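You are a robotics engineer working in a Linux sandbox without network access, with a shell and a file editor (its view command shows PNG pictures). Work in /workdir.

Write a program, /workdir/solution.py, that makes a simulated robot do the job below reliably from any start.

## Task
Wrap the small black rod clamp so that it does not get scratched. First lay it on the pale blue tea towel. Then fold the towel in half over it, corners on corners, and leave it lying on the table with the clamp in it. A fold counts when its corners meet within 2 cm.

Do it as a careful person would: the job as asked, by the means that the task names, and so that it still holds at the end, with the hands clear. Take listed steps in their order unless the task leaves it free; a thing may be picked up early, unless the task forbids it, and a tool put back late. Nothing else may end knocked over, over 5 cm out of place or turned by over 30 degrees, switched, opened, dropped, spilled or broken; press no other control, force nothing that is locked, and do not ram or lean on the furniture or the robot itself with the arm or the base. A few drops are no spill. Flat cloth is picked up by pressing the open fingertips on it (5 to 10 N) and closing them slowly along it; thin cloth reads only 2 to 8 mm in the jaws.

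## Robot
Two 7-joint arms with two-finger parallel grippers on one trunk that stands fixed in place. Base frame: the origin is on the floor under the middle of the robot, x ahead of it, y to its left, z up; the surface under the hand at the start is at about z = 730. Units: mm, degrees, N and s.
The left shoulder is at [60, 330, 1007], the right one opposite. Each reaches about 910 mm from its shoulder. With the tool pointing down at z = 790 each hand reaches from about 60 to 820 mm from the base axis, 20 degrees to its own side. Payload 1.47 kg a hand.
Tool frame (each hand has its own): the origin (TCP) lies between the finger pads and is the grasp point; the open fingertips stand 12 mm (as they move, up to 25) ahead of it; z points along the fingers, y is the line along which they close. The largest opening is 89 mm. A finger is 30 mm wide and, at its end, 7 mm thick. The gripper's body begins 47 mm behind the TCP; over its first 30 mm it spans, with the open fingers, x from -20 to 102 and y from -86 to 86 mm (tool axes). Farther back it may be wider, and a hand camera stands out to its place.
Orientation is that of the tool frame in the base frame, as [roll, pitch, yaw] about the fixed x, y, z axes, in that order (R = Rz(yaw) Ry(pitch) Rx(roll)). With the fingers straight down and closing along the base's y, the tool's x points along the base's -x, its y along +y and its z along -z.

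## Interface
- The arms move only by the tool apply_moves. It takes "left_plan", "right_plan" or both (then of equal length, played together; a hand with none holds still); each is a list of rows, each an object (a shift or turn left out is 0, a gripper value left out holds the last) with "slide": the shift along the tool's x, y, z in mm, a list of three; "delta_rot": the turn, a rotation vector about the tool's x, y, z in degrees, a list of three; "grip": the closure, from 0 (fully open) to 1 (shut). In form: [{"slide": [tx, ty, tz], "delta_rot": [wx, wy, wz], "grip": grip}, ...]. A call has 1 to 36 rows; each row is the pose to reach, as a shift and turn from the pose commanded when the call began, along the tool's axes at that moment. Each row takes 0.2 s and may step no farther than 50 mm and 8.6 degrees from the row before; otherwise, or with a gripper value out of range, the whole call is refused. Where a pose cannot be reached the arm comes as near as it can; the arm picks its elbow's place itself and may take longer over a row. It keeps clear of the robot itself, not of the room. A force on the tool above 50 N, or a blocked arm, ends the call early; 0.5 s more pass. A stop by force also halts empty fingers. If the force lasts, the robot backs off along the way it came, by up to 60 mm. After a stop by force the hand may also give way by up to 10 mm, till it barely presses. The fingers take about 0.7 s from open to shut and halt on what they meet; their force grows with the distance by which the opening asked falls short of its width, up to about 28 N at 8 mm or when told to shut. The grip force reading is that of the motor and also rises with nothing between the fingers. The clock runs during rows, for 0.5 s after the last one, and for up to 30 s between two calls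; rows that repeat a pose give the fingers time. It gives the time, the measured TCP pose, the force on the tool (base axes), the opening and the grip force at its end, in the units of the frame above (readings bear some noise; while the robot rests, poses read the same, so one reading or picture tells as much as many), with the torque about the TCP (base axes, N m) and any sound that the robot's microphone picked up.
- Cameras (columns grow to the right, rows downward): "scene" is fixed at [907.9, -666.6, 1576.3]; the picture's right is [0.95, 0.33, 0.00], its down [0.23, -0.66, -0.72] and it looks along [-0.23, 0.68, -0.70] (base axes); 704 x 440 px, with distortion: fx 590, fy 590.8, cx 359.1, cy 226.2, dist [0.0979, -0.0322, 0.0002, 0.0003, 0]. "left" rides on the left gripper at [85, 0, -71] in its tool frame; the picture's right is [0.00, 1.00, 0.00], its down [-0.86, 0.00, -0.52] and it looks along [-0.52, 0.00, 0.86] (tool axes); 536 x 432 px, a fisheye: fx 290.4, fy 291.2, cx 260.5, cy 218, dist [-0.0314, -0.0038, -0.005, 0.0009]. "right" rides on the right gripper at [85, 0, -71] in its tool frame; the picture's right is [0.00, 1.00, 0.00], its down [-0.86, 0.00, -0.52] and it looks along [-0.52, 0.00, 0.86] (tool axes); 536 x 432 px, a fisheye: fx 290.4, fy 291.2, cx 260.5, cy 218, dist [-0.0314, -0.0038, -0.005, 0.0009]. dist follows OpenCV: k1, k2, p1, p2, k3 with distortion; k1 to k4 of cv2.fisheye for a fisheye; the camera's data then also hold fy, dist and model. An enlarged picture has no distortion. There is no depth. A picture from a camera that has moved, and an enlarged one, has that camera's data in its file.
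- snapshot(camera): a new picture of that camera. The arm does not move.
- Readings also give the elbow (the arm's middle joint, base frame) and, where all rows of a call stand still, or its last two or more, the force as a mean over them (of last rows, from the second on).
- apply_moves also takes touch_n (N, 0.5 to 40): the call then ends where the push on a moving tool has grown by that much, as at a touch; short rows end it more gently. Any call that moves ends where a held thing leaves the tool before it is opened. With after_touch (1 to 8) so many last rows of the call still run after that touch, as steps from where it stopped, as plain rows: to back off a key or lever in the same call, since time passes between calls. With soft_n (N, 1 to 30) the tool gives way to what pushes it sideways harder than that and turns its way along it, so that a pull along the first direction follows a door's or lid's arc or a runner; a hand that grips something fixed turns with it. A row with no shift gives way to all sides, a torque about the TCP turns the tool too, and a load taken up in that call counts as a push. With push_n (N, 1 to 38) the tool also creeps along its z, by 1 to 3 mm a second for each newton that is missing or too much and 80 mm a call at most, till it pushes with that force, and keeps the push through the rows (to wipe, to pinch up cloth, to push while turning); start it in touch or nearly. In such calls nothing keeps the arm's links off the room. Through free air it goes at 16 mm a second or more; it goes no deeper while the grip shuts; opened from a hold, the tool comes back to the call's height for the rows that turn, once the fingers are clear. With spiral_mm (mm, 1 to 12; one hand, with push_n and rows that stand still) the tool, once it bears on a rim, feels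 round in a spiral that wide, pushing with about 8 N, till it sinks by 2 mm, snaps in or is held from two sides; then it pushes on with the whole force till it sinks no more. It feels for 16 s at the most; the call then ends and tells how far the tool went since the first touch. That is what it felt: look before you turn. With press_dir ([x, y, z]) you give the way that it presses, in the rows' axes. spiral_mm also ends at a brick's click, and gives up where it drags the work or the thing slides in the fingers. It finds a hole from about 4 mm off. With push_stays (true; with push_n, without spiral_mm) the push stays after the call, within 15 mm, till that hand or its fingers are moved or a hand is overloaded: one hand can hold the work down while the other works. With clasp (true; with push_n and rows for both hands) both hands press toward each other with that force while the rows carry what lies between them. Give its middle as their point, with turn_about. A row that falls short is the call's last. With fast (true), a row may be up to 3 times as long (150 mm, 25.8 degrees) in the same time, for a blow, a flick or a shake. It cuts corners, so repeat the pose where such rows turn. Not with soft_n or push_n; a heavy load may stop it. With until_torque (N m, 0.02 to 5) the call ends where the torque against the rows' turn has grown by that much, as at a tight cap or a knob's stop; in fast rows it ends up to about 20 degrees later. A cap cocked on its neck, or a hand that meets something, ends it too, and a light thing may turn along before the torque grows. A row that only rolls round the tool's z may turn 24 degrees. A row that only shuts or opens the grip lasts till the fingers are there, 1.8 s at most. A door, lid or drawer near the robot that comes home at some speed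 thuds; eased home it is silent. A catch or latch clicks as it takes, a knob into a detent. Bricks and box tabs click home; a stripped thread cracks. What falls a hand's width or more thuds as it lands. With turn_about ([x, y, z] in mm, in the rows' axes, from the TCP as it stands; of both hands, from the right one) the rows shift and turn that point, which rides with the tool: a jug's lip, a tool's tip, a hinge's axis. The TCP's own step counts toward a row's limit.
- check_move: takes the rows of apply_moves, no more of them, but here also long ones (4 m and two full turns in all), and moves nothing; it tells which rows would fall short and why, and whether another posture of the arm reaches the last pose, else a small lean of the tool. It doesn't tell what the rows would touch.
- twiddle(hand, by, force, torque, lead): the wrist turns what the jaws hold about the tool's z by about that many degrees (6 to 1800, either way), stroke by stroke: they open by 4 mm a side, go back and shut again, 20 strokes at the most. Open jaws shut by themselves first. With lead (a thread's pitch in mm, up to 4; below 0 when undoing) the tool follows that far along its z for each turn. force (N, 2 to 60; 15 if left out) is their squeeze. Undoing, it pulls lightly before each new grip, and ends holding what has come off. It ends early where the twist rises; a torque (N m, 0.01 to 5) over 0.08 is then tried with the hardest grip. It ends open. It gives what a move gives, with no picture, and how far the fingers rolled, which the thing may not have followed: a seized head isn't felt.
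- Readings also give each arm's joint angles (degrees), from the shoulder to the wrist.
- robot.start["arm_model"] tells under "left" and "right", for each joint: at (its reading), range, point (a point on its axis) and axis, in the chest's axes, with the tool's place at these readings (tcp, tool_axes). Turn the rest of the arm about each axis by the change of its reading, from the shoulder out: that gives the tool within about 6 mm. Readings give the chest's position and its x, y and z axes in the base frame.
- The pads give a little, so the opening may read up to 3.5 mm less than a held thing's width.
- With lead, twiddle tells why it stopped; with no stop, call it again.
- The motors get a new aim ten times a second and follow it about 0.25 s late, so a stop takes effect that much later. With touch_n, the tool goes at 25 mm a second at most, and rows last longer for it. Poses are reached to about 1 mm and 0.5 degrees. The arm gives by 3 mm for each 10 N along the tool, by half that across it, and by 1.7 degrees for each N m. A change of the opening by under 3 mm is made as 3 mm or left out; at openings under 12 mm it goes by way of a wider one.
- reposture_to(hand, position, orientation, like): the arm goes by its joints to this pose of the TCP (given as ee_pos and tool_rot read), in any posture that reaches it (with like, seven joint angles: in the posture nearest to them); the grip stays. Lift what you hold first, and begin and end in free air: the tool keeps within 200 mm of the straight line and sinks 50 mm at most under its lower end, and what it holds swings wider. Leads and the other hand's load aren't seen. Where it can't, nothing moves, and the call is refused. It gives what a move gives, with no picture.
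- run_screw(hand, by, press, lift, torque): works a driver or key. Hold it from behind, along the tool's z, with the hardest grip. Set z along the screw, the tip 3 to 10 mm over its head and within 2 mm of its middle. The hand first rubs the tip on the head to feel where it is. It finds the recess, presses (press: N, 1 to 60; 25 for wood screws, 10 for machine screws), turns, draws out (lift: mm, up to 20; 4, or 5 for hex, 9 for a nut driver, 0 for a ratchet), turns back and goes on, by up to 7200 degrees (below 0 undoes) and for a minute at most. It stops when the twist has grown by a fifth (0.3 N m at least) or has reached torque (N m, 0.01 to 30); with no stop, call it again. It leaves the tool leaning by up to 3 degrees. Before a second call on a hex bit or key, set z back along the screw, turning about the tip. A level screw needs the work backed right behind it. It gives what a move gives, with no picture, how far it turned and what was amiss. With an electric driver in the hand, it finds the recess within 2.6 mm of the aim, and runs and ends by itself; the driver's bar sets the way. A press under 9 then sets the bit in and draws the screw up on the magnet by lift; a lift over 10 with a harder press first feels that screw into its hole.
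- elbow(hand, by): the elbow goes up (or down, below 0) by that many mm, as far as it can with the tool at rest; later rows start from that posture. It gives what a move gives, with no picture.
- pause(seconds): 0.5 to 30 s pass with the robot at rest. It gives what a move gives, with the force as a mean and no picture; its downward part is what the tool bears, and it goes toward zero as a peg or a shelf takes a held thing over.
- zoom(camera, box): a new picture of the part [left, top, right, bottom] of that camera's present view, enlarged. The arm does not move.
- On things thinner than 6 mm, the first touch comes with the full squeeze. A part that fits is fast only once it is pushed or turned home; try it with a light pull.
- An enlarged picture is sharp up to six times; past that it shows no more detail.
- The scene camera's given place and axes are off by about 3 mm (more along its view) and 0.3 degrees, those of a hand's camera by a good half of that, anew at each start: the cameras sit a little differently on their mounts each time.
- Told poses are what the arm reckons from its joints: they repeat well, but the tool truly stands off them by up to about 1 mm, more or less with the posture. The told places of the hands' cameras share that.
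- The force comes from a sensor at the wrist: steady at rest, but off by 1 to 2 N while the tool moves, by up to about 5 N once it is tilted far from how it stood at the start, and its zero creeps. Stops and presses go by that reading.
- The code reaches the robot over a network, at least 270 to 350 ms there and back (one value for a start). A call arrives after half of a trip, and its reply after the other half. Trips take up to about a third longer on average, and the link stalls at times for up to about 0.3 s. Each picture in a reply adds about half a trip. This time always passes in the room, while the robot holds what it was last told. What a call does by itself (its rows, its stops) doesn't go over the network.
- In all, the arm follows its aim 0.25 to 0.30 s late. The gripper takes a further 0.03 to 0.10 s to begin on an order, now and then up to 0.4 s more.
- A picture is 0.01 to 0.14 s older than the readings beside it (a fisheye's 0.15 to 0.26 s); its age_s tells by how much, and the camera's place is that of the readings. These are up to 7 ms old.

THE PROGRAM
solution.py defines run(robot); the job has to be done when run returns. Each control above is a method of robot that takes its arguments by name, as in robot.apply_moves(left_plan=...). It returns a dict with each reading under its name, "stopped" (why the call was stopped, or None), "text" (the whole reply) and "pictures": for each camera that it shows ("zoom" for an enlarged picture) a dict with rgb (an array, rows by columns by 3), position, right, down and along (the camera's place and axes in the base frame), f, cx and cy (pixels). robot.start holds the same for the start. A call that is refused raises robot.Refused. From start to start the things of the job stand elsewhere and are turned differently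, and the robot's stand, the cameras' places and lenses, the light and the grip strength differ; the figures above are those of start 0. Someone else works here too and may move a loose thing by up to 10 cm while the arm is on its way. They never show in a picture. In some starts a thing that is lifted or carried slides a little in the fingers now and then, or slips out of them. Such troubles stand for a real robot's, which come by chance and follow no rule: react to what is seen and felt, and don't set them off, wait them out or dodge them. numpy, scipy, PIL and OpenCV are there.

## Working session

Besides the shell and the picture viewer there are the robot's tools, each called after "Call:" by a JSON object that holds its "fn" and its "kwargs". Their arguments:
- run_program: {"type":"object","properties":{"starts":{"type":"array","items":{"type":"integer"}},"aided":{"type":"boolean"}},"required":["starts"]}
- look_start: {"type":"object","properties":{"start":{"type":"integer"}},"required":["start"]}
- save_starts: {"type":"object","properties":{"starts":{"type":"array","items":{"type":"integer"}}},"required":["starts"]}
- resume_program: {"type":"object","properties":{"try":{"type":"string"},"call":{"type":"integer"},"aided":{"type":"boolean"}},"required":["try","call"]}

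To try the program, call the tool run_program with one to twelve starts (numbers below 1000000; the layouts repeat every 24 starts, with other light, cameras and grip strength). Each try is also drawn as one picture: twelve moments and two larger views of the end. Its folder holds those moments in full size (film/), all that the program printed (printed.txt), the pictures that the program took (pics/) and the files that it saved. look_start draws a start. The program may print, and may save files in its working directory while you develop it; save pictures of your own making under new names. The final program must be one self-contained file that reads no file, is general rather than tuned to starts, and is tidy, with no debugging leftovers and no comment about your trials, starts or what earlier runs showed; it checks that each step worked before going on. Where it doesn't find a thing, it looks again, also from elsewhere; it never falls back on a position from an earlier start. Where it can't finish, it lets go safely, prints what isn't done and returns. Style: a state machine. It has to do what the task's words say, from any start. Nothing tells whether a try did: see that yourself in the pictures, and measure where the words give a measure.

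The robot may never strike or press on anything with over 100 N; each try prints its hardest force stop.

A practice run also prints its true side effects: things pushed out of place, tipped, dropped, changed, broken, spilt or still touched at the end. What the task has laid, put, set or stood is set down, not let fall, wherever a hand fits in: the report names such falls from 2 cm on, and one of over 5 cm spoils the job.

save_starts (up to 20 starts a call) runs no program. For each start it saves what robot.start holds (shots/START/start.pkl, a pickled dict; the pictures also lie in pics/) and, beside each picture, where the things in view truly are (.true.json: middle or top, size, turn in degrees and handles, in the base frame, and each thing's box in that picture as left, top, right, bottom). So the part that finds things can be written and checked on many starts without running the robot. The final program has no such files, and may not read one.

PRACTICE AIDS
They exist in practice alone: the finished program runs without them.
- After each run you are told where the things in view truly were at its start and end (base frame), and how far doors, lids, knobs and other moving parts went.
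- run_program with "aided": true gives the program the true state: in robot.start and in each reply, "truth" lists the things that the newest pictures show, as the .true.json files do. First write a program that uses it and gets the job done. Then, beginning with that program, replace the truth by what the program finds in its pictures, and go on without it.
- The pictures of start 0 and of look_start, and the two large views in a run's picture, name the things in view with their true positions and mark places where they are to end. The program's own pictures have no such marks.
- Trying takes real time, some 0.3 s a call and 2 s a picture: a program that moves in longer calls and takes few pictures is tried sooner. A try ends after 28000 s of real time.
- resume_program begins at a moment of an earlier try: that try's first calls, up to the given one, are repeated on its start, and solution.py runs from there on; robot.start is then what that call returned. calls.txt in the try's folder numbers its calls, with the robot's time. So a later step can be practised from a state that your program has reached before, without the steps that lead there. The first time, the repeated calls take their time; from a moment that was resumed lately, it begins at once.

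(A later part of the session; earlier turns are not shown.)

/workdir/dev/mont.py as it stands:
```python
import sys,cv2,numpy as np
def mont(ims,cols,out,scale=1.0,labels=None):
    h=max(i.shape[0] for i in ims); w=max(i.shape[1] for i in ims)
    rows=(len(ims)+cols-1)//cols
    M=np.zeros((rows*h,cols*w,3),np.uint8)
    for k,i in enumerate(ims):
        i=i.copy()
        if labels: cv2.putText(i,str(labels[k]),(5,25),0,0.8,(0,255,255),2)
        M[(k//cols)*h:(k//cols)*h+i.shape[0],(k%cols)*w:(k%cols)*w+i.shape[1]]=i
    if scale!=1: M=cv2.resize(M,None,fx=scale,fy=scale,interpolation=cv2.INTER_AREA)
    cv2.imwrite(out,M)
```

```bash
cd /workdir; cat dev/s1_head.py dev/s2_see.py
```

```text
"""Wrap the rod clamp in the tea towel.

One hand lays the clamp on the far half of the towel. Both hands then pinch the near corners,
carry them over the clamp onto the far corners and stroke them flat. All places come from the
two hand cameras. Units are mm, degrees and N, in the base frame.
"""
from collections import Counter, namedtuple
from functools import partial
from itertools import islice, product

import cv2
import numpy as np
from scipy import ndimage, optimize, sparse
from scipy.sparse.csgraph import dijkstra
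from scipy.spatial.transform import Rotation

LEFT, RIGHT = HANDS = ("left", "right")
SIDE = {LEFT: 1, RIGHT: -1}
UP = np.array([0.0, 0.0, 1.0])

TABLE_Z = 730.0
CLOTH_Z = TABLE_Z + 1
TRAVEL_Z = TABLE_Z + 310                    # fingertips clear of all that stands on the table
CLAMP_SIZE = np.array([50.0, 24.0, 24.0])
FULL_OPENING = 89.0
FINGERTIP = np.array([0.0, 0.0, 24.0])      # ends of the nearly shut fingers, tool frame
MAX_STRETCH = 638.0                         # shoulder to wrist, a little short of a straight arm


# ---------------------------------------------------------------- geometry

def wrap(angle):
    return (angle + 180) % 360 - 180


def unit(vector):
    return vector / np.linalg.norm(vector)


def heading(angle):
    return np.array([np.cos(np.radians(angle)), np.sin(np.radians(angle)), 0.0])


def angle_of(vector):
    return np.degrees(np.arctan2(vector[1], vector[0]))


def at_height(point, z):
    return np.array([point[0], point[1], z], float)


def flat_distance(a, b):
    return np.hypot(a[0] - b[0], a[1] - b[1])


def tool_rotation(yaw, pitch=0.0, roll=0.0):
    """Fingers down, the camera's side toward `yaw`; `pitch` leans the fingers that way."""
    return Rotation.from_euler("ZYX", [yaw, -pitch, 180 + roll], degrees=True)


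def shoulder(hand):
    return np.array([60.0, 330.0 * SIDE[hand], 1007.0])


def home(hand):
    return np.array([400.0, 330.0 * SIDE[hand], TRAVEL_Z + 15])


def near_bearing(hand, point, yaw):
    """The same yaw, within half a turn of the arm's own direction, as the wrist needs it."""
    bearing = angle_of(point - shoulder(hand))
    return bearing + wrap(yaw - bearing)


def stretch(hand, tip, rotation):
    """How far the arm has to reach from its shoulder to its wrist for this fingertip pose."""
    axis = rotation.apply(UP)
    wrist = tip - (247 + FINGERTIP[2]) * axis - shoulder(hand)
    along = wrist @ axis
    return np.hypot(along, np.linalg.norm(wrist - along * axis) - 76)


def within_reach(hand, tip, angles):
    """This point, drawn in level toward the shoulder as far as the arm needs it."""
    inward = 10 * unit(at_height(shoulder(hand) - tip, 0))
    for _ in range(40):
        if stretch(hand, tip, tool_rotation(*angles)) < MAX_STRETCH:
            break
        tip = tip + inward
    return tip


class Grid:
    """A lattice of points in the xy plane; rows run along x and columns along y."""

    def __init__(self, centre, half, step):
        self.step = step
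        self.origin = np.array(centre[:2], float) - half
        self.shape = tuple((2 * np.broadcast_to(half, 2) / step).astype(int) + 1)
        self.xy = self.place(np.stack(np.indices(self.shape), -1))

    def place(self, cell):
        return self.origin + np.asarray(cell) * self.step

    def cell(self, point):
        return (np.asarray(point)[..., :2] - self.origin) / self.step

    def at(self, z):
        return np.dstack([self.xy, np.full(self.shape, z)])

    def read(self, layer, points):
        cells = np.moveaxis(self.cell(points), -1, 0)
        return ndimage.map_coordinates(layer, cells, float, order=1, mode="nearest")

    def fill(self, points):
        """The mask of the convex hull of these points."""
        hull = cv2.convexHull(np.round(self.cell(points)[:, ::-1]).astype(np.int32))
        return cv2.fillConvexPoly(np.zeros(self.shape, np.uint8), hull, 1) > 0


WORKSPACE = Grid([650, 150], np.array([500, 700]), 2.5)


# ---------------------------------------------------------------- seeing

Clamp = namedtuple("Clamp", "centre yaw score")


def gradient(image, blur):
    smooth = cv2.GaussianBlur(image, (0, 0), blur)
    return cv2.Sobel(smooth, -1, 0, 1) / 8, cv2.Sobel(smooth, -1, 1, 0) / 8


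class View:
    """A hand camera's picture, in log brightness, read by points of the base frame."""

    def __init__(self, picture, tcp, rotation, opening):
        self.picture, self.tcp, self.opening = picture, tcp, opening
        self.tool_axes = rotation.as_matrix()
        self.eye = np.array(picture["position"], float)
        self.axes = np.array([picture["right"], picture["down"], picture["along"]], float)
        self.image = np.log(picture["rgb"].astype(np.float32) + 8)
        self.plan, self.seen = self.sample(WORKSPACE.at(CLOTH_Z))
        along_x, along_y = gradient(self.plan, 1.2)
        edges = np.sqrt((along_x ** 2 + along_y ** 2).mean(-1))
        grain = np.percentile(edges[self.seen], 25) if self.seen.any() else 0.0
        self.edges = edges / max(0.018, 5 * grain)      # above 1 where the plan shows an edge

    def sample(self, points):
        """The colours at a 2-D array of points, and which of those the camera really sees."""
        picture = self.picture
        x, y, z = np.moveaxis((points - self.eye) @ self.axes.T, -1, 0)
        radius = np.hypot(x, y) + 1e-9
        angle = np.arctan2(radius, z)
        scale = angle * np.polyval([*picture["dist"][::-1], 1], angle ** 2) / radius
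        column = (x * scale * picture["f"] + picture["cx"]).astype(np.float32)
        row = (y * scale * picture["fy"] + picture["cy"]).astype(np.float32)
        height, width = self.image.shape[:2]
        seen = (angle < 1) & (column > 2) & (column < width - 3) & (row > 2) & (row < height - 3)
        colours = cv2.remap(self.image, column, row, cv2.INTER_LINEAR,
                            borderMode=cv2.BORDER_REPLICATE)
        return colours, seen & ~self.behind_fingers(points)

    def behind_fingers(self, points):
        eye = (self.eye - self.tcp) @ self.tool_axes
        ray = (points - self.eye) @ self.tool_axes
        pad = self.opening / 2
        hidden = np.zeros(points.shape[:-1], bool)
        for plane in (18, 0, -18):
            share = (plane - eye[0]) / np.minimum(ray[..., 0], -1e-6)
            y, z = np.abs(eye[1] + share * ray[..., 1]), eye[2] + share * ray[..., 2]
            finger = (z < 27) & (y > pad - 4) & (y < pad + 18)
            hidden |= (share < 1) & (finger | ((z < -8) & (y < pad + 52)))
        return hidden

    def grey(self, grid, z=CLOTH_Z):
        colours, seen = self.sample(grid.at(z))
        return colours.mean(-1), seen

    def shadow(self, points):
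        """Where the lines of sight through these points meet the table."""
        share = (CLOTH_Z - self.eye[2]) / np.minimum(points[..., 2:] - self.eye[2], -1)
        return self.eye + (points - self.eye) * share


def smooth_patches(views):
    """The large patches without an edge that the views agree on, the largest first."""
    edges = np.ma.masked_array([v.edges for v in views], [~v.seen for v in views])
    labels, _ = ndimage.label(np.ma.median(edges, axis=0).filled(9) < 1)
    areas = np.bincount(labels.ravel())[1:] * WORKSPACE.step ** 2
    return [labels == k + 1 for k in np.argsort(-areas) if areas[k] > 120 ** 2]


def pale_rectangles(views):
    """The rough corners, counterclockwise, of each pale rectangle; the bluest comes first."""
    found = []
    for patch in smooth_patches(views):
        patch = ndimage.binary_dilation(ndimage.binary_fill_holes(patch), iterations=2)
        box = cv2.minAreaRect(WORKSPACE.xy[patch].astype(np.float32))
        fullness = patch.sum() * WORKSPACE.step ** 2 / (box[1][0] * box[1][1])
        if fullness < 0.7 or max(box[1]) > 480:
            continue
        depth = ndimage.distance_transform_edt(patch) - ndimage.distance_transform_edt(~patch)
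        inner, outer = np.abs(depth - 6) < 3, np.abs(depth + 6) < 3
        steps = [np.median(v.plan[inner & v.seen], 0) - np.median(v.plan[outer & v.seen], 0)
                 for v in views if min(v.seen[inner].mean(), v.seen[outer].mean()) > 0.4]
        red, green, blue = np.median(steps, 0) if steps else (0, 0, 0)
        if 0.06 < green < 0.8:
            corners = sorted(cv2.boxPoints(box), key=lambda corner: angle_of(corner - box[0]))
            found.append((fullness * (green + 2 * (blue - red)),
                          np.array([at_height(corner, CLOTH_Z) for corner in corners])))
    return [corners for _, corners in sorted(found, key=lambda entry: -entry[0])]


def corner_edges(slopes, inward, response, distances):
    """For each place, how well two edges show at these distances, as if a corner lay there."""
    edges = []
    for side in (1, -1):
        answers = []
        for turn in range(-20, 21, 4):
            edge = angle_of(inward) + side * 45 + turn
            rise = np.tensordot(heading(edge - side * 90)[:2], slopes, 1).astype(np.float32)
            ray = np.zeros((73, 73), np.float32)
            cells = np.round(36 + np.outer(heading(edge)[:2], distances)).astype(int)
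            np.add.at(ray, tuple(cells), 1 / len(distances))
            answers.append(cv2.filter2D(response(rise), -1, ray))
        edges.append(np.max(answers, 0))
    return np.array(edges)


def find_corner(views, guess, inward, reach):
    """The cloth's corner within `reach` of `guess`, its diagonal along `inward`; or None."""
    grid = Grid(guess, reach + 40, 1.0)
    slopes, count = np.zeros((2, *grid.shape), np.float32), np.zeros(grid.shape, np.float32)
    for view in views:
        grey, seen = view.grey(grid)
        if seen.any():
            dark = ndimage.binary_opening(grey < np.median(grey[seen]) - 0.6, iterations=3)
            seen &= ~ndimage.binary_dilation(dark, iterations=6)
        slopes += np.array(gradient(grey, 1.3)) * seen
        count += seen
    slopes /= np.maximum(count, 1)
    edges = corner_edges(slopes, inward, lambda rise: np.tanh(rise / 0.08), range(3, 35))
    score = edges.sum(0) * (np.linalg.norm(grid.xy - guess[:2], axis=-1) < reach)
    cell = np.unravel_index(score.argmax(), grid.shape)
    if edges.min(0)[cell] < 0.15:
        return None
    return at_height(grid.place(cell), CLOTH_Z)


def find_layers(view, guess, outward):
    """The corners of the upper and the lower layer, given a `guess` of the lower; or None."""
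    grid = Grid(guess, 80, 1.0)
    grey, seen = view.grey(grid)
    sharp = np.subtract(gradient(grey, 0.9), gradient(grey, 3)) * seen      # without soft shading
    edges = corner_edges(sharp, -outward, lambda rise: np.arcsinh(rise / 0.005),
                         np.geomspace(2, 34, 32))
    score = np.maximum(edges, 0).prod(0)
    peaks = (score == ndimage.maximum_filter(score, 7)) & (edges.min(0) > 1.5)
    peaks &= np.linalg.norm(grid.xy - guess[:2], axis=-1) < 45
    corners = [at_height(xy, CLOTH_Z) for xy in grid.xy[peaks][np.argsort(-score[peaks])[:2]]]
    if len(corners) == 1:       # the lower one is hidden, so it cannot lie further out
        sides = np.array([heading(angle_of(outward) + turn) for turn in (45, -45)])
        return corners[0], corners[0] + np.minimum(sides @ (guess - corners[0]), 0) @ sides
    corners.sort(key=lambda corner: 0.7 * corner @ outward - flat_distance(corner, guess))
    return corners or None


def clamp_outline(view, centre, yaw):
    """The outline that a clamp at this place would have on the table, as this view sees it."""
    signs = np.array(list(product((-0.5, 0.5), repeat=3)))
    box = Rotation.from_euler("z", yaw, degrees=True).apply(signs * CLAMP_SIZE)
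    flat = view.shadow(box + at_height(centre, TABLE_Z + CLAMP_SIZE[2] / 2))[:, :2]
    return flat[cv2.convexHull(flat.astype(np.float32), returnPoints=False).ravel()]


def clamp_contrast(view, grid, grey, pose, gap):
    """How well the clamp's outline at `pose` (x, y, yaw) runs between dark and light."""
    start = clamp_outline(view, pose, pose[2])
    side = np.roll(start, -1, 0) - start
    length = np.linalg.norm(side, axis=1) + 1e-9
    outward = (side[:, ::-1] * [1, -1] / length[:, None])[:, None]
    rim = start[:, None] + side[:, None] * np.linspace(0.1, 0.9, 7)[:, None]
    step = grid.read(grey, rim + gap * outward) - grid.read(grey, rim - gap * outward)
    return np.tanh(step / 0.7).mean(1) @ length / length.sum()


def fit_clamp(view, guess):
    """The clamp's best pose near `guess` in one view; None if the place is not in full sight."""
    grid = Grid(view.shadow(at_height(guess, TABLE_Z + 12)), 70, 1.0)
    grey, seen = view.grey(grid)
    if not grid.read(seen, [guess])[0]:
        return None

    def polish(pose, gap):
        blurred = cv2.GaussianBlur(grey, (0, 0), gap / 2)
        simplex = pose + np.vstack([np.zeros(3), np.diag([gap, gap, 3 * gap])])
        return optimize.minimize(
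            lambda p: -clamp_contrast(view, grid, blurred, p, gap), pose, method="Nelder-Mead",
            options=dict(initial_simplex=simplex, xatol=0.3, fatol=0.003, maxfev=80))

    starts = [np.array([*guess[:2], yaw]) for yaw in range(0, 180, 45)]
    rough = min((polish(start, 4) for start in starts), key=lambda result: result.fun)
    fine = polish(rough.x, 2)
    body = grid.fill(clamp_outline(view, fine.x, fine.x[2]))
    if not body.any() or seen[body].mean() < 0.8:
        return None
    black = np.ptp(np.median(view.sample(grid.at(CLOTH_Z))[0][body], 0)) < 0.45
    return Clamp(at_height(fine.x, TABLE_Z + CLAMP_SIZE[2] / 2), fine.x[2], -fine.fun * black)


def dark_spots(view):
    """The places of spots of about the clamp's size that are much darker than all around."""
    grey = view.plan.mean(-1)
    ground = cv2.morphologyEx(grey, cv2.MORPH_CLOSE, np.ones((31, 31), np.uint8))
    dark = ndimage.binary_fill_holes((ground - grey > 0.6) & view.seen)
    labels, count = ndimage.label(ndimage.binary_opening(dark, np.ones((7, 7))))
    spots = []
    for k in range(1, count + 1):
        points = WORKSPACE.xy[labels == k]
        if 600 < len(points) * WORKSPACE.step ** 2 < 4500:
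            spot = at_height(points.mean(0), CLOTH_Z)
            spots.append(spot + (view.eye - spot) * 12 / (view.eye[2] - CLOTH_Z))
    return spots


def find_clamp(views, table):
    """The black block on the table that fits best, by the views from nearest above; or None."""
    best, tried = None, []
    for spot in (spot for view in views for spot in dark_spots(view)):
        if not WORKSPACE.read(table, [spot])[0] or any(flat_distance(spot, t) < 15 for t in tried):
            continue
        tried.append(spot)
        nearest = sorted(views, key=lambda view: flat_distance(view.eye, spot))
        fits = list(islice(filter(None, (fit_clamp(view, spot) for view in nearest)), 3))
        if fits:
            top = max(fits, key=lambda fit: fit.score)
            score = np.median([f.score * (flat_distance(f.centre, top.centre) < 15) for f in fits])
            if score > (best.score if best else 0.5):
                best = top._replace(score=score)
    return best


def find_table(views):
    """How far each place lies inside the table's edge (0 off the table, with some to spare)."""
    top = WORKSPACE.fill(WORKSPACE.xy[smooth_patches(views)[0]])
    top = ndimage.binary_dilation(top, iterations=6)
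    return ndimage.distance_transform_edt(top, WORKSPACE.step)


class Obstacles:
    """The room over the table through which no view saw bare table or cloth."""

    STEP = 10.0
    HEIGHTS = np.arange(TABLE_Z + 10, TABLE_Z + 300, STEP)

    def __init__(self, views, table, clamp):
        self.grid = Grid(WORKSPACE.xy.mean((0, 1)), np.array([490, 690]), self.STEP)
        voxels = np.stack([self.grid.at(z) for z in self.HEIGHTS], 2)
        free, seen = np.zeros((2, *voxels.shape[:3]), bool)
        for view in views:
            spots = view.shadow(voxels)
            visible = WORKSPACE.read(view.seen, spots) > 0.5
            visible &= voxels[..., 2] < view.eye[2] - 60
            free |= visible & (WORKSPACE.read(self.bare_ground(view, clamp), spots) > 0.5)
            seen |= visible
        self.inland = WORKSPACE.read(table, self.grid.xy)
        feet = (self.inland > 35) & (seen & ~free)[..., :4].all(-1)
        feet = ndimage.binary_opening(feet, np.ones((3, 3)))
        solid = ~free & (ndimage.distance_transform_edt(~feet) * self.STEP < 45)[..., None]
        solid &= np.minimum.accumulate(ndimage.binary_dilation(solid, np.ones((5, 5, 1))), 2)
        self.room = np.full(solid.shape, 1000.0)
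        if solid.any():
            self.room = (ndimage.distance_transform_edt(~solid) - 0.5) * self.STEP

    @staticmethod
    def bare_ground(view, clamp):
        bare = np.zeros(WORKSPACE.shape, bool)
        for patch in smooth_patches([view]):
            if np.ptp(np.median(view.plan[patch], 0)) < 0.45:
                bare |= patch
        outline = WORKSPACE.fill(clamp_outline(view, clamp.centre, clamp.yaw))
        bare |= ndimage.binary_dilation(outline, iterations=5)
        return ndimage.binary_closing(bare, iterations=4)

    def gap(self, points):
        """The distance from each point to the nearest obstacle."""
        level = (points[..., 2] - self.HEIGHTS[0]) / self.STEP
        cells = [*np.moveaxis(self.grid.cell(points), -1, 0), level]
        return ndimage.map_coordinates(self.room, cells, order=1, mode="nearest")

    def hand_gap(self, tips, rotations, opening):
        """The least clearance of a hand, taken as a set of balls, over a series of poses."""
        pad = opening / 2
        balls = np.array([[0, 0, 12, 26], [92, 0, -78, 20], [55, 0, -100, 14], [-52, 0, -130, 28],
                          [0, 0, -120, 45], [0, 0, -175, 52], [0, 0, -240, 70]]
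                         + [[0, side * y, z, radius] for side in (1, -1) for y, z, radius in
                            ((pad + 2, 8, 17), (pad + 10, -25, 19), (pad + 24, -58, 19),
                             (32, -72, 28))])
        centres = np.array([tip + rotation.apply(balls[:, :3] - FINGERTIP)
                            for tip, rotation in zip(tips, rotations)])
        return (self.gap(centres) - balls[:, 3]).min()

    def route(self, start, goal):
        """A level way for the fingertips that keeps off obstacles and the table's edge."""
        room = np.minimum(self.gap(self.grid.at(start[2])), self.inland + 20)
        costs = (1 + 40 * np.clip(1 - room / 100, 0, 1) ** 4).ravel()
        index = np.arange(costs.size).reshape(self.grid.shape)
        first = np.tile(index[1:-1, 1:-1].ravel(), 4)
        moves = np.repeat([[1, 0], [0, 1], [1, 1], [1, -1]], len(first) // 4, axis=0)
        second = first + moves @ [self.grid.shape[1], 1]
        weights = np.linalg.norm(moves, axis=1) * (costs[first] + costs[second])
        graph = sparse.csr_matrix((weights, (first, second)), (costs.size, costs.size))
        node, end = (index[tuple(np.round(self.grid.cell(p)).astype(int))] for p in (start, goal))
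        _, toward_end = dijkstra(graph, False, end, return_predecessors=True)
        way = [start]
        while toward_end[node] >= 0:
            node = toward_end[node]
            way.append(at_height(self.grid.xy.reshape(-1, 2)[node], start[2]))
        way = np.array(way + [at_height(goal, start[2])])
        way[1:-1] = ndimage.uniform_filter1d(way, 5, axis=0, mode="nearest")[1:-1]
        return way
```

```bash
cd /workdir; cat dev/s3_move.py; cat dev/y1.py
```

```text
# ---------------------------------------------------------------- moving

class Blocked(Exception):
    """A move ended before its goal."""


class Slipped(Blocked):
    """A move ended because a hand lost what it held."""


class Hands:
    """Both arms. Poses are those of the fingertips, with angles as in tool_rotation."""

    def __init__(self, robot):
        self.robot, self.reading = robot, robot.start
        self.camera_error = {hand: np.zeros(3) for hand in HANDS}       # tool frame

    def rotation(self, hand):
        return Rotation.from_euler("xyz", self.reading[hand + "_tool_rot"], degrees=True)

    def tcp(self, hand):
        return np.array(self.reading[hand + "_ee_pos"], float)

    def tip(self, hand):
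        return self.tcp(hand) + self.rotation(hand).apply(FINGERTIP)

    def angles(self, hand):
        yaw, pitch, roll = self.rotation(hand).as_euler("ZYX", degrees=True)
        return np.array([near_bearing(hand, self.tip(hand), yaw), -pitch, wrap(roll - 180)])

    def opening(self, hand):
        return self.reading[hand + "_grip_width"]

    def squeeze(self, hand):
        return self.reading[hand + "_gripper_force"]

    def look(self, hand):
        picture = dict(self.robot.snapshot(camera=hand)["pictures"][hand])
        rotation = self.rotation(hand)
        picture["position"] = picture["position"] - rotation.apply(self.camera_error[hand])
        return View(picture, self.tcp(hand), rotation, self.opening(hand))

    def row(self, hand, tip, rotation, opening):
        to_tool = self.rotation(hand).inv()
        row = {"slide": to_tool.apply(tip - rotation.apply(FINGERTIP) - self.tcp(hand)).tolist(),
               "delta_rot": (to_tool * rotation).as_rotvec(degrees=True).tolist()}
        if opening is not None:
            row["grip"] = float(np.clip(1 - opening / FULL_OPENING, 0, 1))
        return row

    def play(self, ways, **options):
        """Run each hand through its (tip, rotation, opening) rows; True if a touch ended it."""
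        for first in range(0, len(next(iter(ways.values()))), 36):
            plans = {hand + "_plan": [self.row(hand, *pose) for pose in way[first:first + 36]]
                     for hand, way in ways.items()}
            self.reading = self.robot.apply_moves(**plans, **options)
            stopped = self.reading["stopped"]
            if stopped and "left the tool" in stopped:
                raise Slipped(stopped)
            if stopped and "touch_n" in options:
                return True
            if stopped:
                raise Blocked(stopped)
        if not options and any(np.linalg.norm(self.tip(h) - ways[h][-1][0]) > 15 for h in ways):
            raise Blocked("a pose was out of reach")
        return False

    def move(self, goals, step=40.0, opening=None, arc=0.0, turn_share=1.0, **options):
        """Take hands to their (tip, angles), straight or in an arc, turning in the first share."""
        starts, changes, count = {}, {}, 1
        for hand, (tip, (yaw, pitch, roll)) in goals.items():
            starts[hand] = np.r_[self.tip(hand), self.angles(hand)]
            changes[hand] = np.r_[tip, near_bearing(hand, tip, yaw), pitch, roll] - starts[hand]
            count = max(count, np.linalg.norm(changes[hand][:3]) / step,
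                        np.linalg.norm(changes[hand][3:]) / turn_share / 6.5)
        shares = np.linspace(0, 1, int(np.ceil(count)) + 1)[1:]
        ways = {hand: [(start[:3] + changes[hand][:3] * s + UP * arc * np.sin(np.pi * s),
                        tool_rotation(*start[3:] + changes[hand][3:] * min(1, s / turn_share)),
                        opening) for s in shares] for hand, start in starts.items()}
        return self.play(ways, **options)

    def shift(self, shifts, **options):
        return self.move({hand: (self.tip(hand) + shift, self.angles(hand))
                          for hand, shift in shifts.items()}, **options)

    def raise_to(self, z, hands=HANDS, **options):
        goals = {}
        for hand in hands:
            tip, angles = self.tip(hand), self.angles(hand)
            goals[hand] = (within_reach(hand, at_height(tip, max(z, tip[2])), angles), angles)
        self.move(goals, **options)

    def grip(self, openings):
        self.play({hand: [(self.tip(hand), self.rotation(hand), opening)]
                   for hand, opening in openings.items()})

    def press(self, hand, force, steps, **options):
        """Push down with `force` through (shift, opening) steps."""
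        tip, rotation = self.tip(hand), self.rotation(hand)
        self.play({hand: [(tip + shift, rotation, opening) for shift, opening in steps]},
                  push_n=force, press_dir=rotation.inv().apply(-UP).tolist(), **options)

    def reposture(self):
        """Bring both arms home by their joints, where the wrists can turn both ways."""
        for hand in HANDS:
            self.reading = self.robot.reposture_to(
                hand=hand, position=(home(hand) + FINGERTIP).tolist(), orientation=[180, 0, 0],
                like=[-40, 10, 45, 125, -10, 70, 0])

    def go_home(self):
        self.raise_to(TRAVEL_Z)
        self.move({hand: (home(hand), (0, 0, 0)) for hand in HANDS}, opening=FULL_OPENING)
        self.reposture()

import sys,glob,json,cv2,numpy as np
sys.path.insert(0,'/workdir/dev'); sys.path.insert(0,'/workdir')
from mont import mont
import importlib.util
def load(path='/workdir/dev/final_081.py'):
    sp=importlib.util.spec_from_file_location('S',path); S=importlib.util.module_from_spec(sp); sp.loader.exec_module(S); return S
S=load()
from scipy.spatial.transform import Rotation
def view(png,opening=89,S=S):
    p=json.load(open(png[:-4]+'.json')); p['rgb']=cv2.imread(png)[...,::-1].copy()
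    A=np.array([p['right'],p['down'],p['along']]); T=np.array([[0,1,0],[-.856,0,-.517],[-.517,0,.856]])
    R=Rotation.from_matrix(A.T@T); tcp=np.array(p['position'])-R.apply([85,0,-71])
    return S.View(p,tcp,R,opening)
def plan(v,c,half=70,step=0.4):
    g=S.Grid(c,half,step); col,seen=v.sample(g.at(731.)); im=np.exp(col)-8
    gr=im.mean(-1); lo,hi=np.percentile(gr[seen],[3,99.5]); im=np.clip((im-lo)/(hi-lo)*215+30,0,255).astype(np.uint8)
    return g,np.ascontiguousarray(im[::-1,::-1,::-1])
if __name__=='__main__':
    ims=[];lb=[]
    for a in sys.argv[1:]:
        r,k,h=a.split(':')[:3]; h={'l':'left','r':'right'}[h]
        fs=sorted(glob.glob(f'/workdir/runs/{r}_start{k}/pics/*_{h}.png')); i=int(a.split(':')[3]) if a.count(':')>2 else -1
        v=view(fs[i]); c=v.tcp+[-10,-30*S.SIDE[h],0]
        ims.append(plan(v,c,80,0.45)[1]); lb.append(a)
    mont(ims,4,'/workdir/v/a.png',1,lb)
```

```bash
cd /workdir; cat dev/s4_job.py
```

```text
# ---------------------------------------------------------------- the job

Grasp = namedtuple("Grasp", "hand tip angles width way yaws")

# Survey poses (x, y, pitch): from far apart, so that the views also tell how high things are.
SURVEY = [{LEFT: (440, 600, 28), RIGHT: (480, -400, 28)}, {LEFT: (610, 560, 10)},
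          {LEFT: (650, 330, 20), RIGHT: (560, -260, 20)}, {LEFT: (600, 80, 10)},
          {LEFT: (450, 100, 28)}, {LEFT: (490, 350, 30)}]

CLAMP_PAST_FOLD = 60.0      # the clamp's place, from the towel's middle toward its far edge
CARRY_CLEARANCE = 34.0      # under the carried clamp: low, in case it slips
JAW_PLAY = 28.0             # how much wider than the clamp the jaws open

# The left jaws close along the diagonal and turn the corner up. The right jaws lean, close
# across the diagonal and bow the corner.
PINCH_FORCE = 7.0
PINCH_OPENING = {LEFT: 40.0, RIGHT: 31.0}
PINCH_INSET = {LEFT: 27.0, RIGHT: 30.0}     # the jaws' middle, from the corner along the diagonal
HOLD_HEIGHT = 45.0
TAKE_UP = {LEFT: (9, 3), RIGHT: (25, 2)}    # how far lifting draws the far corners (back, right)

# Tool angles (yaw from the folding direction, pitch, roll) at each stage of the fold. The right
# hand rights itself by way of a sideways lean, which keeps its wrist from flipping over.
PINCH_ANGLES = {LEFT: (-135, 0, 0), RIGHT: (45, 40, 0)}
LIFT_ANGLES = {LEFT: (-124, 0, 0), RIGHT: (36, 24, 26)}
HOLD_ANGLES = {LEFT: (-113, 0, 0), RIGHT: (23, 0, 0)}
LAY_ANGLES = {LEFT: (-45, 0, -35), RIGHT: (-45, -32, 0)}
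SMOOTH_ANGLES = (-45, 0, 0)

# The fingertips' places (short of the far edge, above the cloth) at the end of the fold: first
# to see the far corners, then to let the held corners fall forward onto them.
LOOK_PLACE = {LEFT: (58, 28), RIGHT: (75, 38)}
LAY_PLACE = {LEFT: (28, 22), RIGHT: (54, 40)}
LAY_SPREAD = 14.0           # how much further apart the hands are there: the edge stays taut
LAY_OFFSET = 7.0            # how far their middle is right of the towel's
LEFT_DESCENT = 12.0         # the left hand comes down by this before it opens
LEFT_FLAP = 38.5            # how far beyond its fingertips the left corner comes to lie

CREASE_INSET = 35.0         # where the pinch leaves a crease, from the corner along the diagonal
NEAT_GAP, ALLOWED_GAP = 15.0, 20.0          # between two corners that are to meet

# What is tried in turn on a corner that misses: brushing at this height, or (None) uncreasing.
REMEDIES = {LEFT: (None, 9, None, 7), RIGHT: (9, 7, 5)}


class Towel:
    """The open towel's corners, named as the robot faces it, and its own directions."""

    def __init__(self, corners):
        """`corners` run counterclockwise."""
        first = np.argmax((corners + np.roll(corners, -1, 0))[:, 0])
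        far_right, far_left, near_left, near_right = np.roll(corners, -first, 0)
        self.far = {LEFT: far_left, RIGHT: far_right}
        self.near = {LEFT: near_left, RIGHT: near_right}
        self.centre = corners.mean(0)
        self.ahead = unit(far_left + far_right - near_left - near_right)
        self.left = np.cross(UP, self.ahead)
        self.length = (far_left + far_right - near_left - near_right) @ self.ahead / 2
        self.area = cv2.contourArea(corners[:, :2].astype(np.float32))

    def angles(self, relative):
        return np.add(relative, [angle_of(self.ahead), 0, 0])

    def inward(self, hand):
        """From this side's near corner toward the middle."""
        return unit(self.ahead - SIDE[hand] * self.left)

    def outward(self, hand):
        """From the middle toward this side's far corner."""
        return unit(self.ahead + SIDE[hand] * self.left)

    def clamp_place(self):
        return self.centre + CLAMP_PAST_FOLD * self.ahead

    def bears(self, clamp):
        """Whether the clamp lies where the fold will cover it well."""
        offset = clamp.centre - self.clamp_place()
        return abs(offset @ self.ahead) < 18 and abs(offset @ self.left) < 40


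def find_towel(views, known):
    """The towel, if it lies open: with four corners, and as large as it is `known` to be."""
    for rough in pale_rectangles(views):
        corners = [find_corner(views, corner, rough.mean(0) - corner, 35) for corner in rough]
        if all(corner is not None for corner in corners):
            towel = Towel(np.array(corners))
            if known is None or towel.area > 0.8 * known.area:
                return towel
    return None


class Job:
    """The state machine: each state is a method that returns the name of the next one."""

    TRIES = 12          # visits to one state before the job is given up
    SEARCHES = 3        # surveys in a row that find nothing to go on with
    AFTER_SLIP = {"lay_down": "look_for_clamp", "look_for_clamp": "look_for_clamp",
                  "draw_in": "lay_back", "fold": "lay_back", "align": "release"}

    def __init__(self, robot):
        self.hands, self.refused = Hands(robot), robot.Refused
        self.table = self.obstacles = self.towel = self.clamp = self.grasp = None
        self.span = 0.0             # between the hands at the pinch
        self.fold_start = {}        # the fingertips' places when the fold began
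        self.far_corners = {}       # of the lower layer
        self.top_corners = {}       # of the upper layer
        self.remedies = {}          # those not yet tried on this fold
        self.searches = 0
        self.undone = "the clamp is not on the towel, and the towel is not folded"

    def work(self):
        state, visits = "survey", Counter()
        while state not in ("done", "give_up"):
            visits[state] += 1
            try:
                state = getattr(self, state)() if visits[state] <= self.TRIES else "give_up"
            except Slipped:
                print(f"{state}: a hand lost its hold")
                state = self.AFTER_SLIP.get(state, "let_go")
            except (Blocked, self.refused) as trouble:
                print(f"{state}: {trouble}")
                state = "let_go"
        self.let_go()
        print("The clamp is wrapped." if state == "done" else f"Not done: {self.undone}.")

    def let_go(self):
        """Set down what the hands hold, open them and lift them clear."""
        hands = self.hands
        for hand in HANDS:
            try:
                if hands.squeeze(hand) > 5 and hands.opening(hand) > CLAMP_SIZE[1] / 2:
                    hands.shift({hand: UP * (TABLE_Z - hands.tip(hand)[2])}, step=5, touch_n=4)
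                hands.grip({hand: hands.opening(hand) + JAW_PLAY})
                hands.raise_to(TABLE_Z + 150, [hand], step=20)
            except (Blocked, self.refused) as trouble:
                print(f"let_go: {trouble}")
        return "survey"

    def look_down(self, place, height, pitch):
        """The views of both hands, from either side of a place on the table."""
        place = at_height(place, TABLE_Z + height)
        self.hands.move({hand: (place + [0, 130 * SIDE[hand], 0], (0, pitch, 0)) for hand in HANDS},
                        opening=FULL_OPENING)
        return [self.hands.look(hand) for hand in HANDS]

    # ------------------------------------------------------------ the clamp

    def survey(self):
        """Look the table over for the towel, the clamp and whatever stands in the way."""
        hands = self.hands
        if self.searches == self.SEARCHES:
            return "give_up"
        aside = 40 * heading(135 * self.searches) if self.searches else 0       # new viewpoints
        self.searches += 1
        hands.raise_to(TRAVEL_Z, opening=FULL_OPENING)
        hands.reposture()
        views = [hands.look(hand) for hand in HANDS]
        for poses in SURVEY:
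            hands.move({hand: (at_height((x, y), TRAVEL_Z + 10) + aside, (0, pitch, 0))
                        for hand, (x, y, pitch) in poses.items()})
            views += [hands.look(hand) for hand in poses]
        hands.go_home()
        towel = find_towel(views, self.towel)
        if towel is None:
            print("survey: no open towel in sight")
            return "survey"
        self.towel, self.table = towel, find_table(views)
        self.clamp = find_clamp(views, self.table)
        if self.clamp is None:
            print("survey: no clamp in sight")
            return "survey"
        self.obstacles, self.searches = Obstacles(views, self.table, self.clamp), 0
        return "check_clamp" if towel.bears(self.clamp) else "reach"

    def plan_grasp(self):
        """The hand and its pose that take the clamp to the towel with the most room; or None."""
        clamp, best, best_cost = self.clamp, None, np.inf
        level = self.obstacles.route(at_height(clamp.centre, CLOTH_Z + 5 + CARRY_CLEARANCE),
                                     self.towel.clamp_place())
        turned = np.clip(np.linspace(-0.7, 1, len(level)), 0, 1)
        choices = product(HANDS, range(0, 360, 90), range(-30, 31, 10), (0, 180))
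        for hand, turn, pitch, flip in choices:
            width = CLAMP_SIZE[0] if turn % 180 else CLAMP_SIZE[1]
            way = level + UP * 15 * abs(np.sin(np.radians(pitch)))
            tip = way[0] - UP * CARRY_CLEARANCE
            first = near_bearing(hand, tip, clamp.yaw + turn)
            last = near_bearing(hand, way[-1], angle_of(self.towel.left) + turn + flip)
            yaws = first + (last - first) * turned
            twist = max(abs(yaws[k] - angle_of(way[k] - shoulder(hand))) for k in (0, -1))
            column = [tip + UP * z for z in (0, 25, 60, 120)]
            tips = column + list(way[::3]) + [way[-1] + UP * 40]
            rotations = [tool_rotation(yaw, pitch) for yaw in [first] * 4 + [*yaws[::3], last]]
            if twist > 150 or max(map(partial(stretch, hand), tips, rotations)) > MAX_STRETCH:
                continue
            gap = min(self.obstacles.hand_gap(column, rotations, width + JAW_PLAY),
                      self.obstacles.hand_gap(tips, rotations, width))
            cost = (3 * max(0, 15 - gap) + 0.5 * abs(pitch) + 0.6 * width + 0.1 * twist
                    + 0.05 * abs(last - first) + 0.05 * flat_distance(tip, shoulder(hand)))
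            if cost < best_cost:
                best, best_cost = Grasp(hand, tip, (first, pitch, 0), width, way, yaws), cost
        return best

    def reach(self):
        """Bring a hand over the clamp, and look whether it still lies there."""
        hands, before = self.hands, self.grasp
        self.undone = "the clamp is not in its place on the towel, and the towel is not folded"
        self.grasp = grasp = self.plan_grasp()
        if grasp is None:
            print("reach: the clamp is out of reach")
            return "survey"
        hand, other = grasp.hand, HANDS[grasp.hand == LEFT]
        over = grasp.tip + UP * 120
        close_by = before and before.hand == hand and flat_distance(hands.tip(hand), over) < 150
        if close_by and hands.tip(hand)[2] < TRAVEL_Z:
            hands.raise_to(over[2], [hand])
        else:
            hands.raise_to(TRAVEL_Z)
            high = within_reach(hand, at_height(over, TRAVEL_Z), grasp.angles)
            hands.move({hand: (high, grasp.angles), other: (home(other), (0, 0, 0))})
        hands.move({hand: (over, grasp.angles)}, opening=grasp.width + JAW_PLAY)
        for height in (40, 0):
            planned, self.clamp = self.clamp, find_clamp([hands.look(hand)], self.table)
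            if self.clamp is None:
                return "look_for_clamp"
            turn = wrap(2 * (self.clamp.yaw - planned.yaw)) / 2
            if flat_distance(self.clamp.centre, planned.centre) > 12 or abs(turn) > 15:
                return "reach"
            grasp = grasp._replace(tip=at_height(self.clamp.centre, grasp.tip[2]),
                                   angles=np.add(grasp.angles, [turn, 0, 0]))
            if height:
                hands.move({hand: (grasp.tip + UP * height, grasp.angles)}, step=20)
        self.grasp = grasp
        return "pick_up"

    def look_for_clamp(self):
        """Look again from higher up, after the clamp has moved or slipped."""
        hands, hand = self.hands, self.grasp.hand
        hands.raise_to(TABLE_Z + 120, [hand], step=20)
        for height in (120, 220):
            hands.raise_to(TABLE_Z + height, [hand], opening=FULL_OPENING)
            self.clamp = find_clamp([hands.look(hand)], self.table)
            if self.clamp is not None:
                return "reach"
        return "survey"

    def pick_up(self):
        """Lower the jaws round the clamp and shut them."""
        hands, grasp, hand = self.hands, self.grasp, self.grasp.hand
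        if hands.move({hand: (grasp.tip, grasp.angles)}, step=5, touch_n=6):
            print("pick_up: the fingers met something on the way down")
            return "look_for_clamp"
        hands.grip({hand: 0})
        if abs(hands.opening(hand) - grasp.width) > 5:
            print("pick_up: the jaws do not hold the clamp squarely")
            hands.grip({hand: hands.opening(hand) + JAW_PLAY})
            return "look_for_clamp"
        return "lay_down"

    def lay_down(self):
        """Carry the clamp low over the table and set it on the towel."""
        hands, grasp, hand = self.hands, self.grasp, self.grasp.hand
        hands.shift({hand: UP * CARRY_CLEARANCE}, step=9)
        poses = np.vstack([np.r_[hands.tip(hand), hands.angles(hand)[0]],
                           np.c_[grasp.way, grasp.yaws][1:]])
        steps = np.diff(poses, axis=0)
        effort = np.maximum(np.linalg.norm(steps[:, :3], axis=1) / 20, np.abs(steps[:, 3]) / 7)
        progress = np.r_[0, np.cumsum(effort + 1e-6)]
        marks = np.linspace(0, progress[-1], int(progress[-1]) + 2)[1:]
        rows = np.transpose([np.interp(marks, progress, column) for column in poses.T])
        pitch = grasp.angles[1]
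        hands.play({hand: [(row[:3], tool_rotation(row[3], pitch), None) for row in rows]})
        hands.shift({hand: -UP * (CARRY_CLEARANCE + 4)}, step=4, touch_n=4)
        hands.grip({hand: grasp.width + 18})
        hands.shift({hand: UP * 40}, step=15)
        return "check_clamp"

    def check_clamp(self):
        """See that the towel lies open with the clamp on its far half."""
        self.hands.go_home()
        views = [view for back, pitch in ((110, 15), (20, 25))
                 for view in self.look_down(self.towel.centre - [back, 0, 0], 250, pitch)]
        towel, self.clamp = find_towel(views, self.towel), find_clamp(views, self.table)
        if towel is None or self.clamp is None:
            return "survey"
        self.towel = towel
        if not towel.bears(self.clamp):
            print("check_clamp: the clamp is not in its place")
            return "reach"
        self.undone = "the towel is not folded in half over the clamp"
        return "aim"

    # ------------------------------------------------------------ the towel

    def aim(self):
        """Measure the near corners closely, from opposite sides, which cancels camera errors."""
        hands, towel = self.hands, self.towel
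        found = {hand: [] for hand in HANDS}
        for turn in (180, 0):
            hands.move({hand: (towel.near[hand] + UP * 100, towel.angles((yaw + turn, 0, 0)))
                        for hand, (yaw, _, _) in PINCH_ANGLES.items()})
            for hand in HANDS:
                corner = find_corner([hands.look(hand)], towel.near[hand], towel.inward(hand), 20)
                if corner is None:
                    print("aim: a corner is not where it was")
                    return "check_clamp"
                found[hand].append(corner)
        for hand, (behind, ahead) in found.items():
            hands.camera_error[hand] += hands.rotation(hand).inv().apply(ahead - behind) / 2
            towel.near[hand] = (ahead + behind) / 2
        return "pinch"

    def pinch(self):
        """Press the open fingertips on both near corners and close them along the cloth."""
        hands, towel = self.hands, self.towel
        hands.grip(PINCH_OPENING)
        for height in (70, 5):
            goals = {}
            for hand in HANDS:
                lean = np.sin(np.radians(PINCH_ANGLES[hand][1]))
                tip = towel.near[hand] + towel.inward(hand) * PINCH_INSET[hand]
                goals[hand] = (tip + UP * (height + 15 * lean), towel.angles(PINCH_ANGLES[hand]))
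            hands.move(goals, step=25)
        rest = [(0, None)] * 8
        hands.press(RIGHT, PINCH_FORCE, rest, push_stays=True)
        hands.press(LEFT, PINCH_FORCE, rest)
        for hand, wide in PINCH_OPENING.items():
            follow = towel.inward(hand) / 2 * (hand == LEFT)    # keeps the inner finger still
            openings = [*np.arange(wide, 7, -3.2)[1:], 0, 0, 0]
            hands.press(hand, PINCH_FORCE, [(follow * (wide - o), o) for o in openings])
        hands.shift({hand: UP * 15 - 2 * SIDE[hand] * towel.left for hand in HANDS}, step=5)
        if not self.holds_corners():
            print("pinch: a corner is not in the jaws")
            return "let_go"
        self.span = (hands.tip(LEFT) - hands.tip(RIGHT)) @ towel.left
        return "draw_in"

    def holds_corners(self):
        return all(0.5 < self.hands.opening(hand) < 10 for hand in HANDS)

    def hold_poses(self, height, angles=HOLD_ANGLES):
        """The hands' poses at this height over the places where the fold begins."""
        return {hand: (at_height(tip, CLOTH_Z + height), self.towel.angles(angles[hand]))
                for hand, tip in self.fold_start.items()}

    def lay_poses(self, places):
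        """The hands' poses at these places by the far corners."""
        far = self.far_corners
        across = unit(far[LEFT] - far[RIGHT])
        ahead, middle = np.cross(across, UP), (far[LEFT] + far[RIGHT]) / 2
        poses = {}
        for hand, (short, height) in places.items():
            sideways = SIDE[hand] * (self.span + LAY_SPREAD) / 2 - LAY_OFFSET
            poses[hand] = (middle + sideways * across - short * ahead + height * UP,
                           self.towel.angles(LAY_ANGLES[hand]))
        return poses

    def draw_in(self):
        """Lift the near corners, and draw the towel in till its far corners are within reach."""
        hands, towel = self.hands, self.towel
        for drag in range(40, 300, 5):
            self.far_corners = {
                hand: towel.far[hand] - (drag + back) * towel.ahead - right * towel.left
                for hand, (back, right) in TAKE_UP.items()}
            if all(stretch(hand, tip + 35 * towel.outward(hand), tool_rotation(*angles))
                   < MAX_STRETCH for hand, (tip, angles) in self.lay_poses(LAY_PLACE).items()):
                break
        self.fold_start = {hand: hands.tip(hand) for hand in HANDS}
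        hands.move(self.hold_poses(HOLD_HEIGHT - 10, LIFT_ANGLES), step=4)
        hands.move(self.hold_poses(HOLD_HEIGHT), step=4)
        self.fold_start = {hand: hands.tip(hand) - drag * towel.ahead for hand in HANDS}
        hands.move(self.hold_poses(HOLD_HEIGHT), step=12)
        return "fold" if self.holds_corners() else "lay_back"

    def fold(self):
        """Carry the near corners over the clamp toward the far ones."""
        self.hands.move(self.lay_poses(LOOK_PLACE), step=10, arc=38, turn_share=0.75)
        return "align" if self.holds_corners() else "lay_back"

    def lay_back(self):
        """With one corner lost, carry the other back, so that the towel lies open again."""
        hands, poses = self.hands, self.hold_poses(HOLD_HEIGHT)
        way = flat_distance(hands.tip(LEFT), self.fold_start[LEFT])
        hands.move(poses, step=10, arc=way / 4)
        hands.move(self.hold_poses(12), step=8)
        return "let_go"

    def align(self):
        """Look where the far corners have come to lie, and bring the held ones over them."""
        hands, towel, expected = self.hands, self.towel, self.far_corners[RIGHT]
        for hand, guess in self.far_corners.items():
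            find = partial(find_corner, guess=guess, inward=-towel.outward(hand), reach=40)
            corner = find([hands.look(hand)])
            if corner is None:
                hands.shift({side: 15 * (UP - towel.ahead) for side in HANDS}, step=8)
                corner = find([hands.look(hand)])
            if corner is not None:          # or else it is taken to lie where it was drawn to
                self.far_corners[hand] = corner
        hands.move(self.lay_poses(LAY_PLACE), step=8)
        slid_back = (expected - self.far_corners[RIGHT]) @ towel.ahead
        slack = np.clip(1.5 * (slid_back - 4), 0, 12)       # in the fold, where it would pleat
        hands.shift({LEFT: -LEFT_DESCENT * UP, RIGHT: slack * towel.ahead}, step=4)
        return "release"

    def release(self):
        """Open the jaws and draw them off over the corners, which fall forward."""
        hands, towel = self.hands, self.towel
        left_corner = at_height(hands.tip(LEFT) + LEFT_FLAP * towel.outward(LEFT), CLOTH_Z)
        self.top_corners = {LEFT: left_corner, RIGHT: self.far_corners[RIGHT]}
        self.remedies = {hand: list(REMEDIES[hand]) for hand in HANDS}
        follow = {LEFT: hands.rotation(LEFT).apply([0, 0.5, 0]), RIGHT: 0}  # off the cloth below
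        hands.play({hand: [(hands.tip(hand) + follow[hand] * opening, hands.rotation(hand), opening)
                           for opening in (12, 18, 24)] for hand in HANDS})
        hands.shift({hand: 40 * towel.outward(hand) + 15 * UP for hand in HANDS}, step=6)
        hands.move({hand: (hands.tip(hand) + 45 * UP, towel.angles((LAY_ANGLES[hand][0], 0, 0)))
                    for hand in HANDS}, step=15)
        return "smooth"

    def stroke(self, hand, place, opening):
        """Sweep outward over a top corner, which may stand up, and come down at `place`."""
        self.hands.grip({hand: opening})
        for back, height, step in ((60, 60, 40), (60, 14, 25), (16, 13, 6), (0, 3, 4)):
            tip = place - back * self.towel.outward(hand) + height * UP
            self.hands.move({hand: (tip, self.towel.angles(SMOOTH_ANGLES))}, step=step)

    def uncrease(self, corner):
        """Work the pinch's crease out of the left corner by bending it the other way."""
        hands, wide, inward = self.hands, 36, -self.towel.outward(LEFT)
        self.stroke(LEFT, corner + CREASE_INSET * inward, wide)
        hands.press(LEFT, 5, [(0, None)] * 5)
        hands.press(LEFT, 5, [(inward * c / 2, wide - c) for c in np.linspace(3.5, 17, 5)])
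        self.far_corners[LEFT] = self.far_corners[LEFT] + 5 * inward
        hands.shift({LEFT: UP * 60}, step=10)

    def brush(self, hand, height):
        """Sweep the upper layer along an edge toward its corner, and stop when that meets."""
        hands, towel = self.hands, self.towel
        top, below = self.top_corners[hand], self.far_corners[hand]
        across, along = sorted([towel.ahead, SIDE[hand] * towel.left], key=(below - top).dot)
        start, angles = top - 85 * along - 18 * across + height * UP, towel.angles((0, 0, 0))
        hands.grip({hand: 0})
        hands.move({hand: (start + 40 * UP, angles)})
        for way in range(0, 85, 6):
            hands.move({hand: (start + way * along, angles)}, step=10)
            layers = find_layers(hands.look(hand), below, towel.outward(hand))
            if not layers or flat_distance(layers[1], below) > 6 or (below - layers[0]) @ along < 7:
                break
        hands.shift({hand: UP * 60}, step=10)

    def smooth(self):
        """Stroke both top corners flat."""
        self.uncrease(self.top_corners[LEFT])
        self.stroke(RIGHT, self.top_corners[RIGHT] - 15 * self.towel.outward(RIGHT), 0)
        self.hands.shift({RIGHT: UP * 60}, step=10)
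        return "inspect"

    def inspect(self):
        """See that the towel lies in half and hides the clamp."""
        towel = self.towel
        middle = np.mean([*self.far_corners.values()], 0) - towel.length / 4 * towel.ahead
        views = self.look_down(middle - 70 * towel.ahead, 200, 15)
        if not any(flat_distance(shape.centre, middle) < 40 and 0.4 < shape.area / towel.area < 0.7
                   for shape in map(Towel, pale_rectangles(views))):
            print("inspect: the towel does not lie in half")
            return "survey"
        if find_clamp(views, self.table) is not None:
            self.undone = "the clamp is not inside the folded towel"
            return "give_up"
        return "measure"

    def gap(self, hand):
        return flat_distance(self.top_corners[hand], self.far_corners[hand])

    def measure(self):
        """See how well the corners meet, from two heights, as a thin edge may show from one."""
        hands, towel = self.hands, self.towel
        found = {hand: [] for hand in HANDS}
        for height in (90, 40):
            hands.move({hand: (corner + height * UP - 30 * towel.ahead, towel.angles((0, 0, 0)))
                        for hand, corner in self.far_corners.items()})
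            for hand, guess in self.far_corners.items():
                found[hand].append(find_layers(hands.look(hand), guess, towel.outward(hand)))
        if not all(map(any, found.values())):
            print("measure: a corner is not in sight")
            return "inspect"
        for hand, pairs in found.items():
            widest = max(filter(None, pairs), key=lambda pair: flat_distance(*pair))
            self.top_corners[hand], self.far_corners[hand] = widest
        left, right = map(self.gap, HANDS)
        print(f"The corners are {left:.0f} mm (left) and {right:.0f} mm (right) apart.")
        self.undone = f"the towel is folded, but its corners are {max(left, right):.0f} mm apart"
        return "mend"

    def mend(self):
        """Try the next remedy on the worse corner, unless it is neat or nothing is left to try."""
        hand = max(HANDS, key=self.gap)
        if self.gap(hand) <= NEAT_GAP or not self.remedies[hand]:
            return "done" if self.gap(hand) <= ALLOWED_GAP else "give_up"
        height = self.remedies[hand].pop(0)
        if height is None:
            self.uncrease((self.top_corners[hand] + self.far_corners[hand]) / 2)
        else:
            self.brush(hand, height)
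        return "inspect"


def run(robot):
    Job(robot).work()
```

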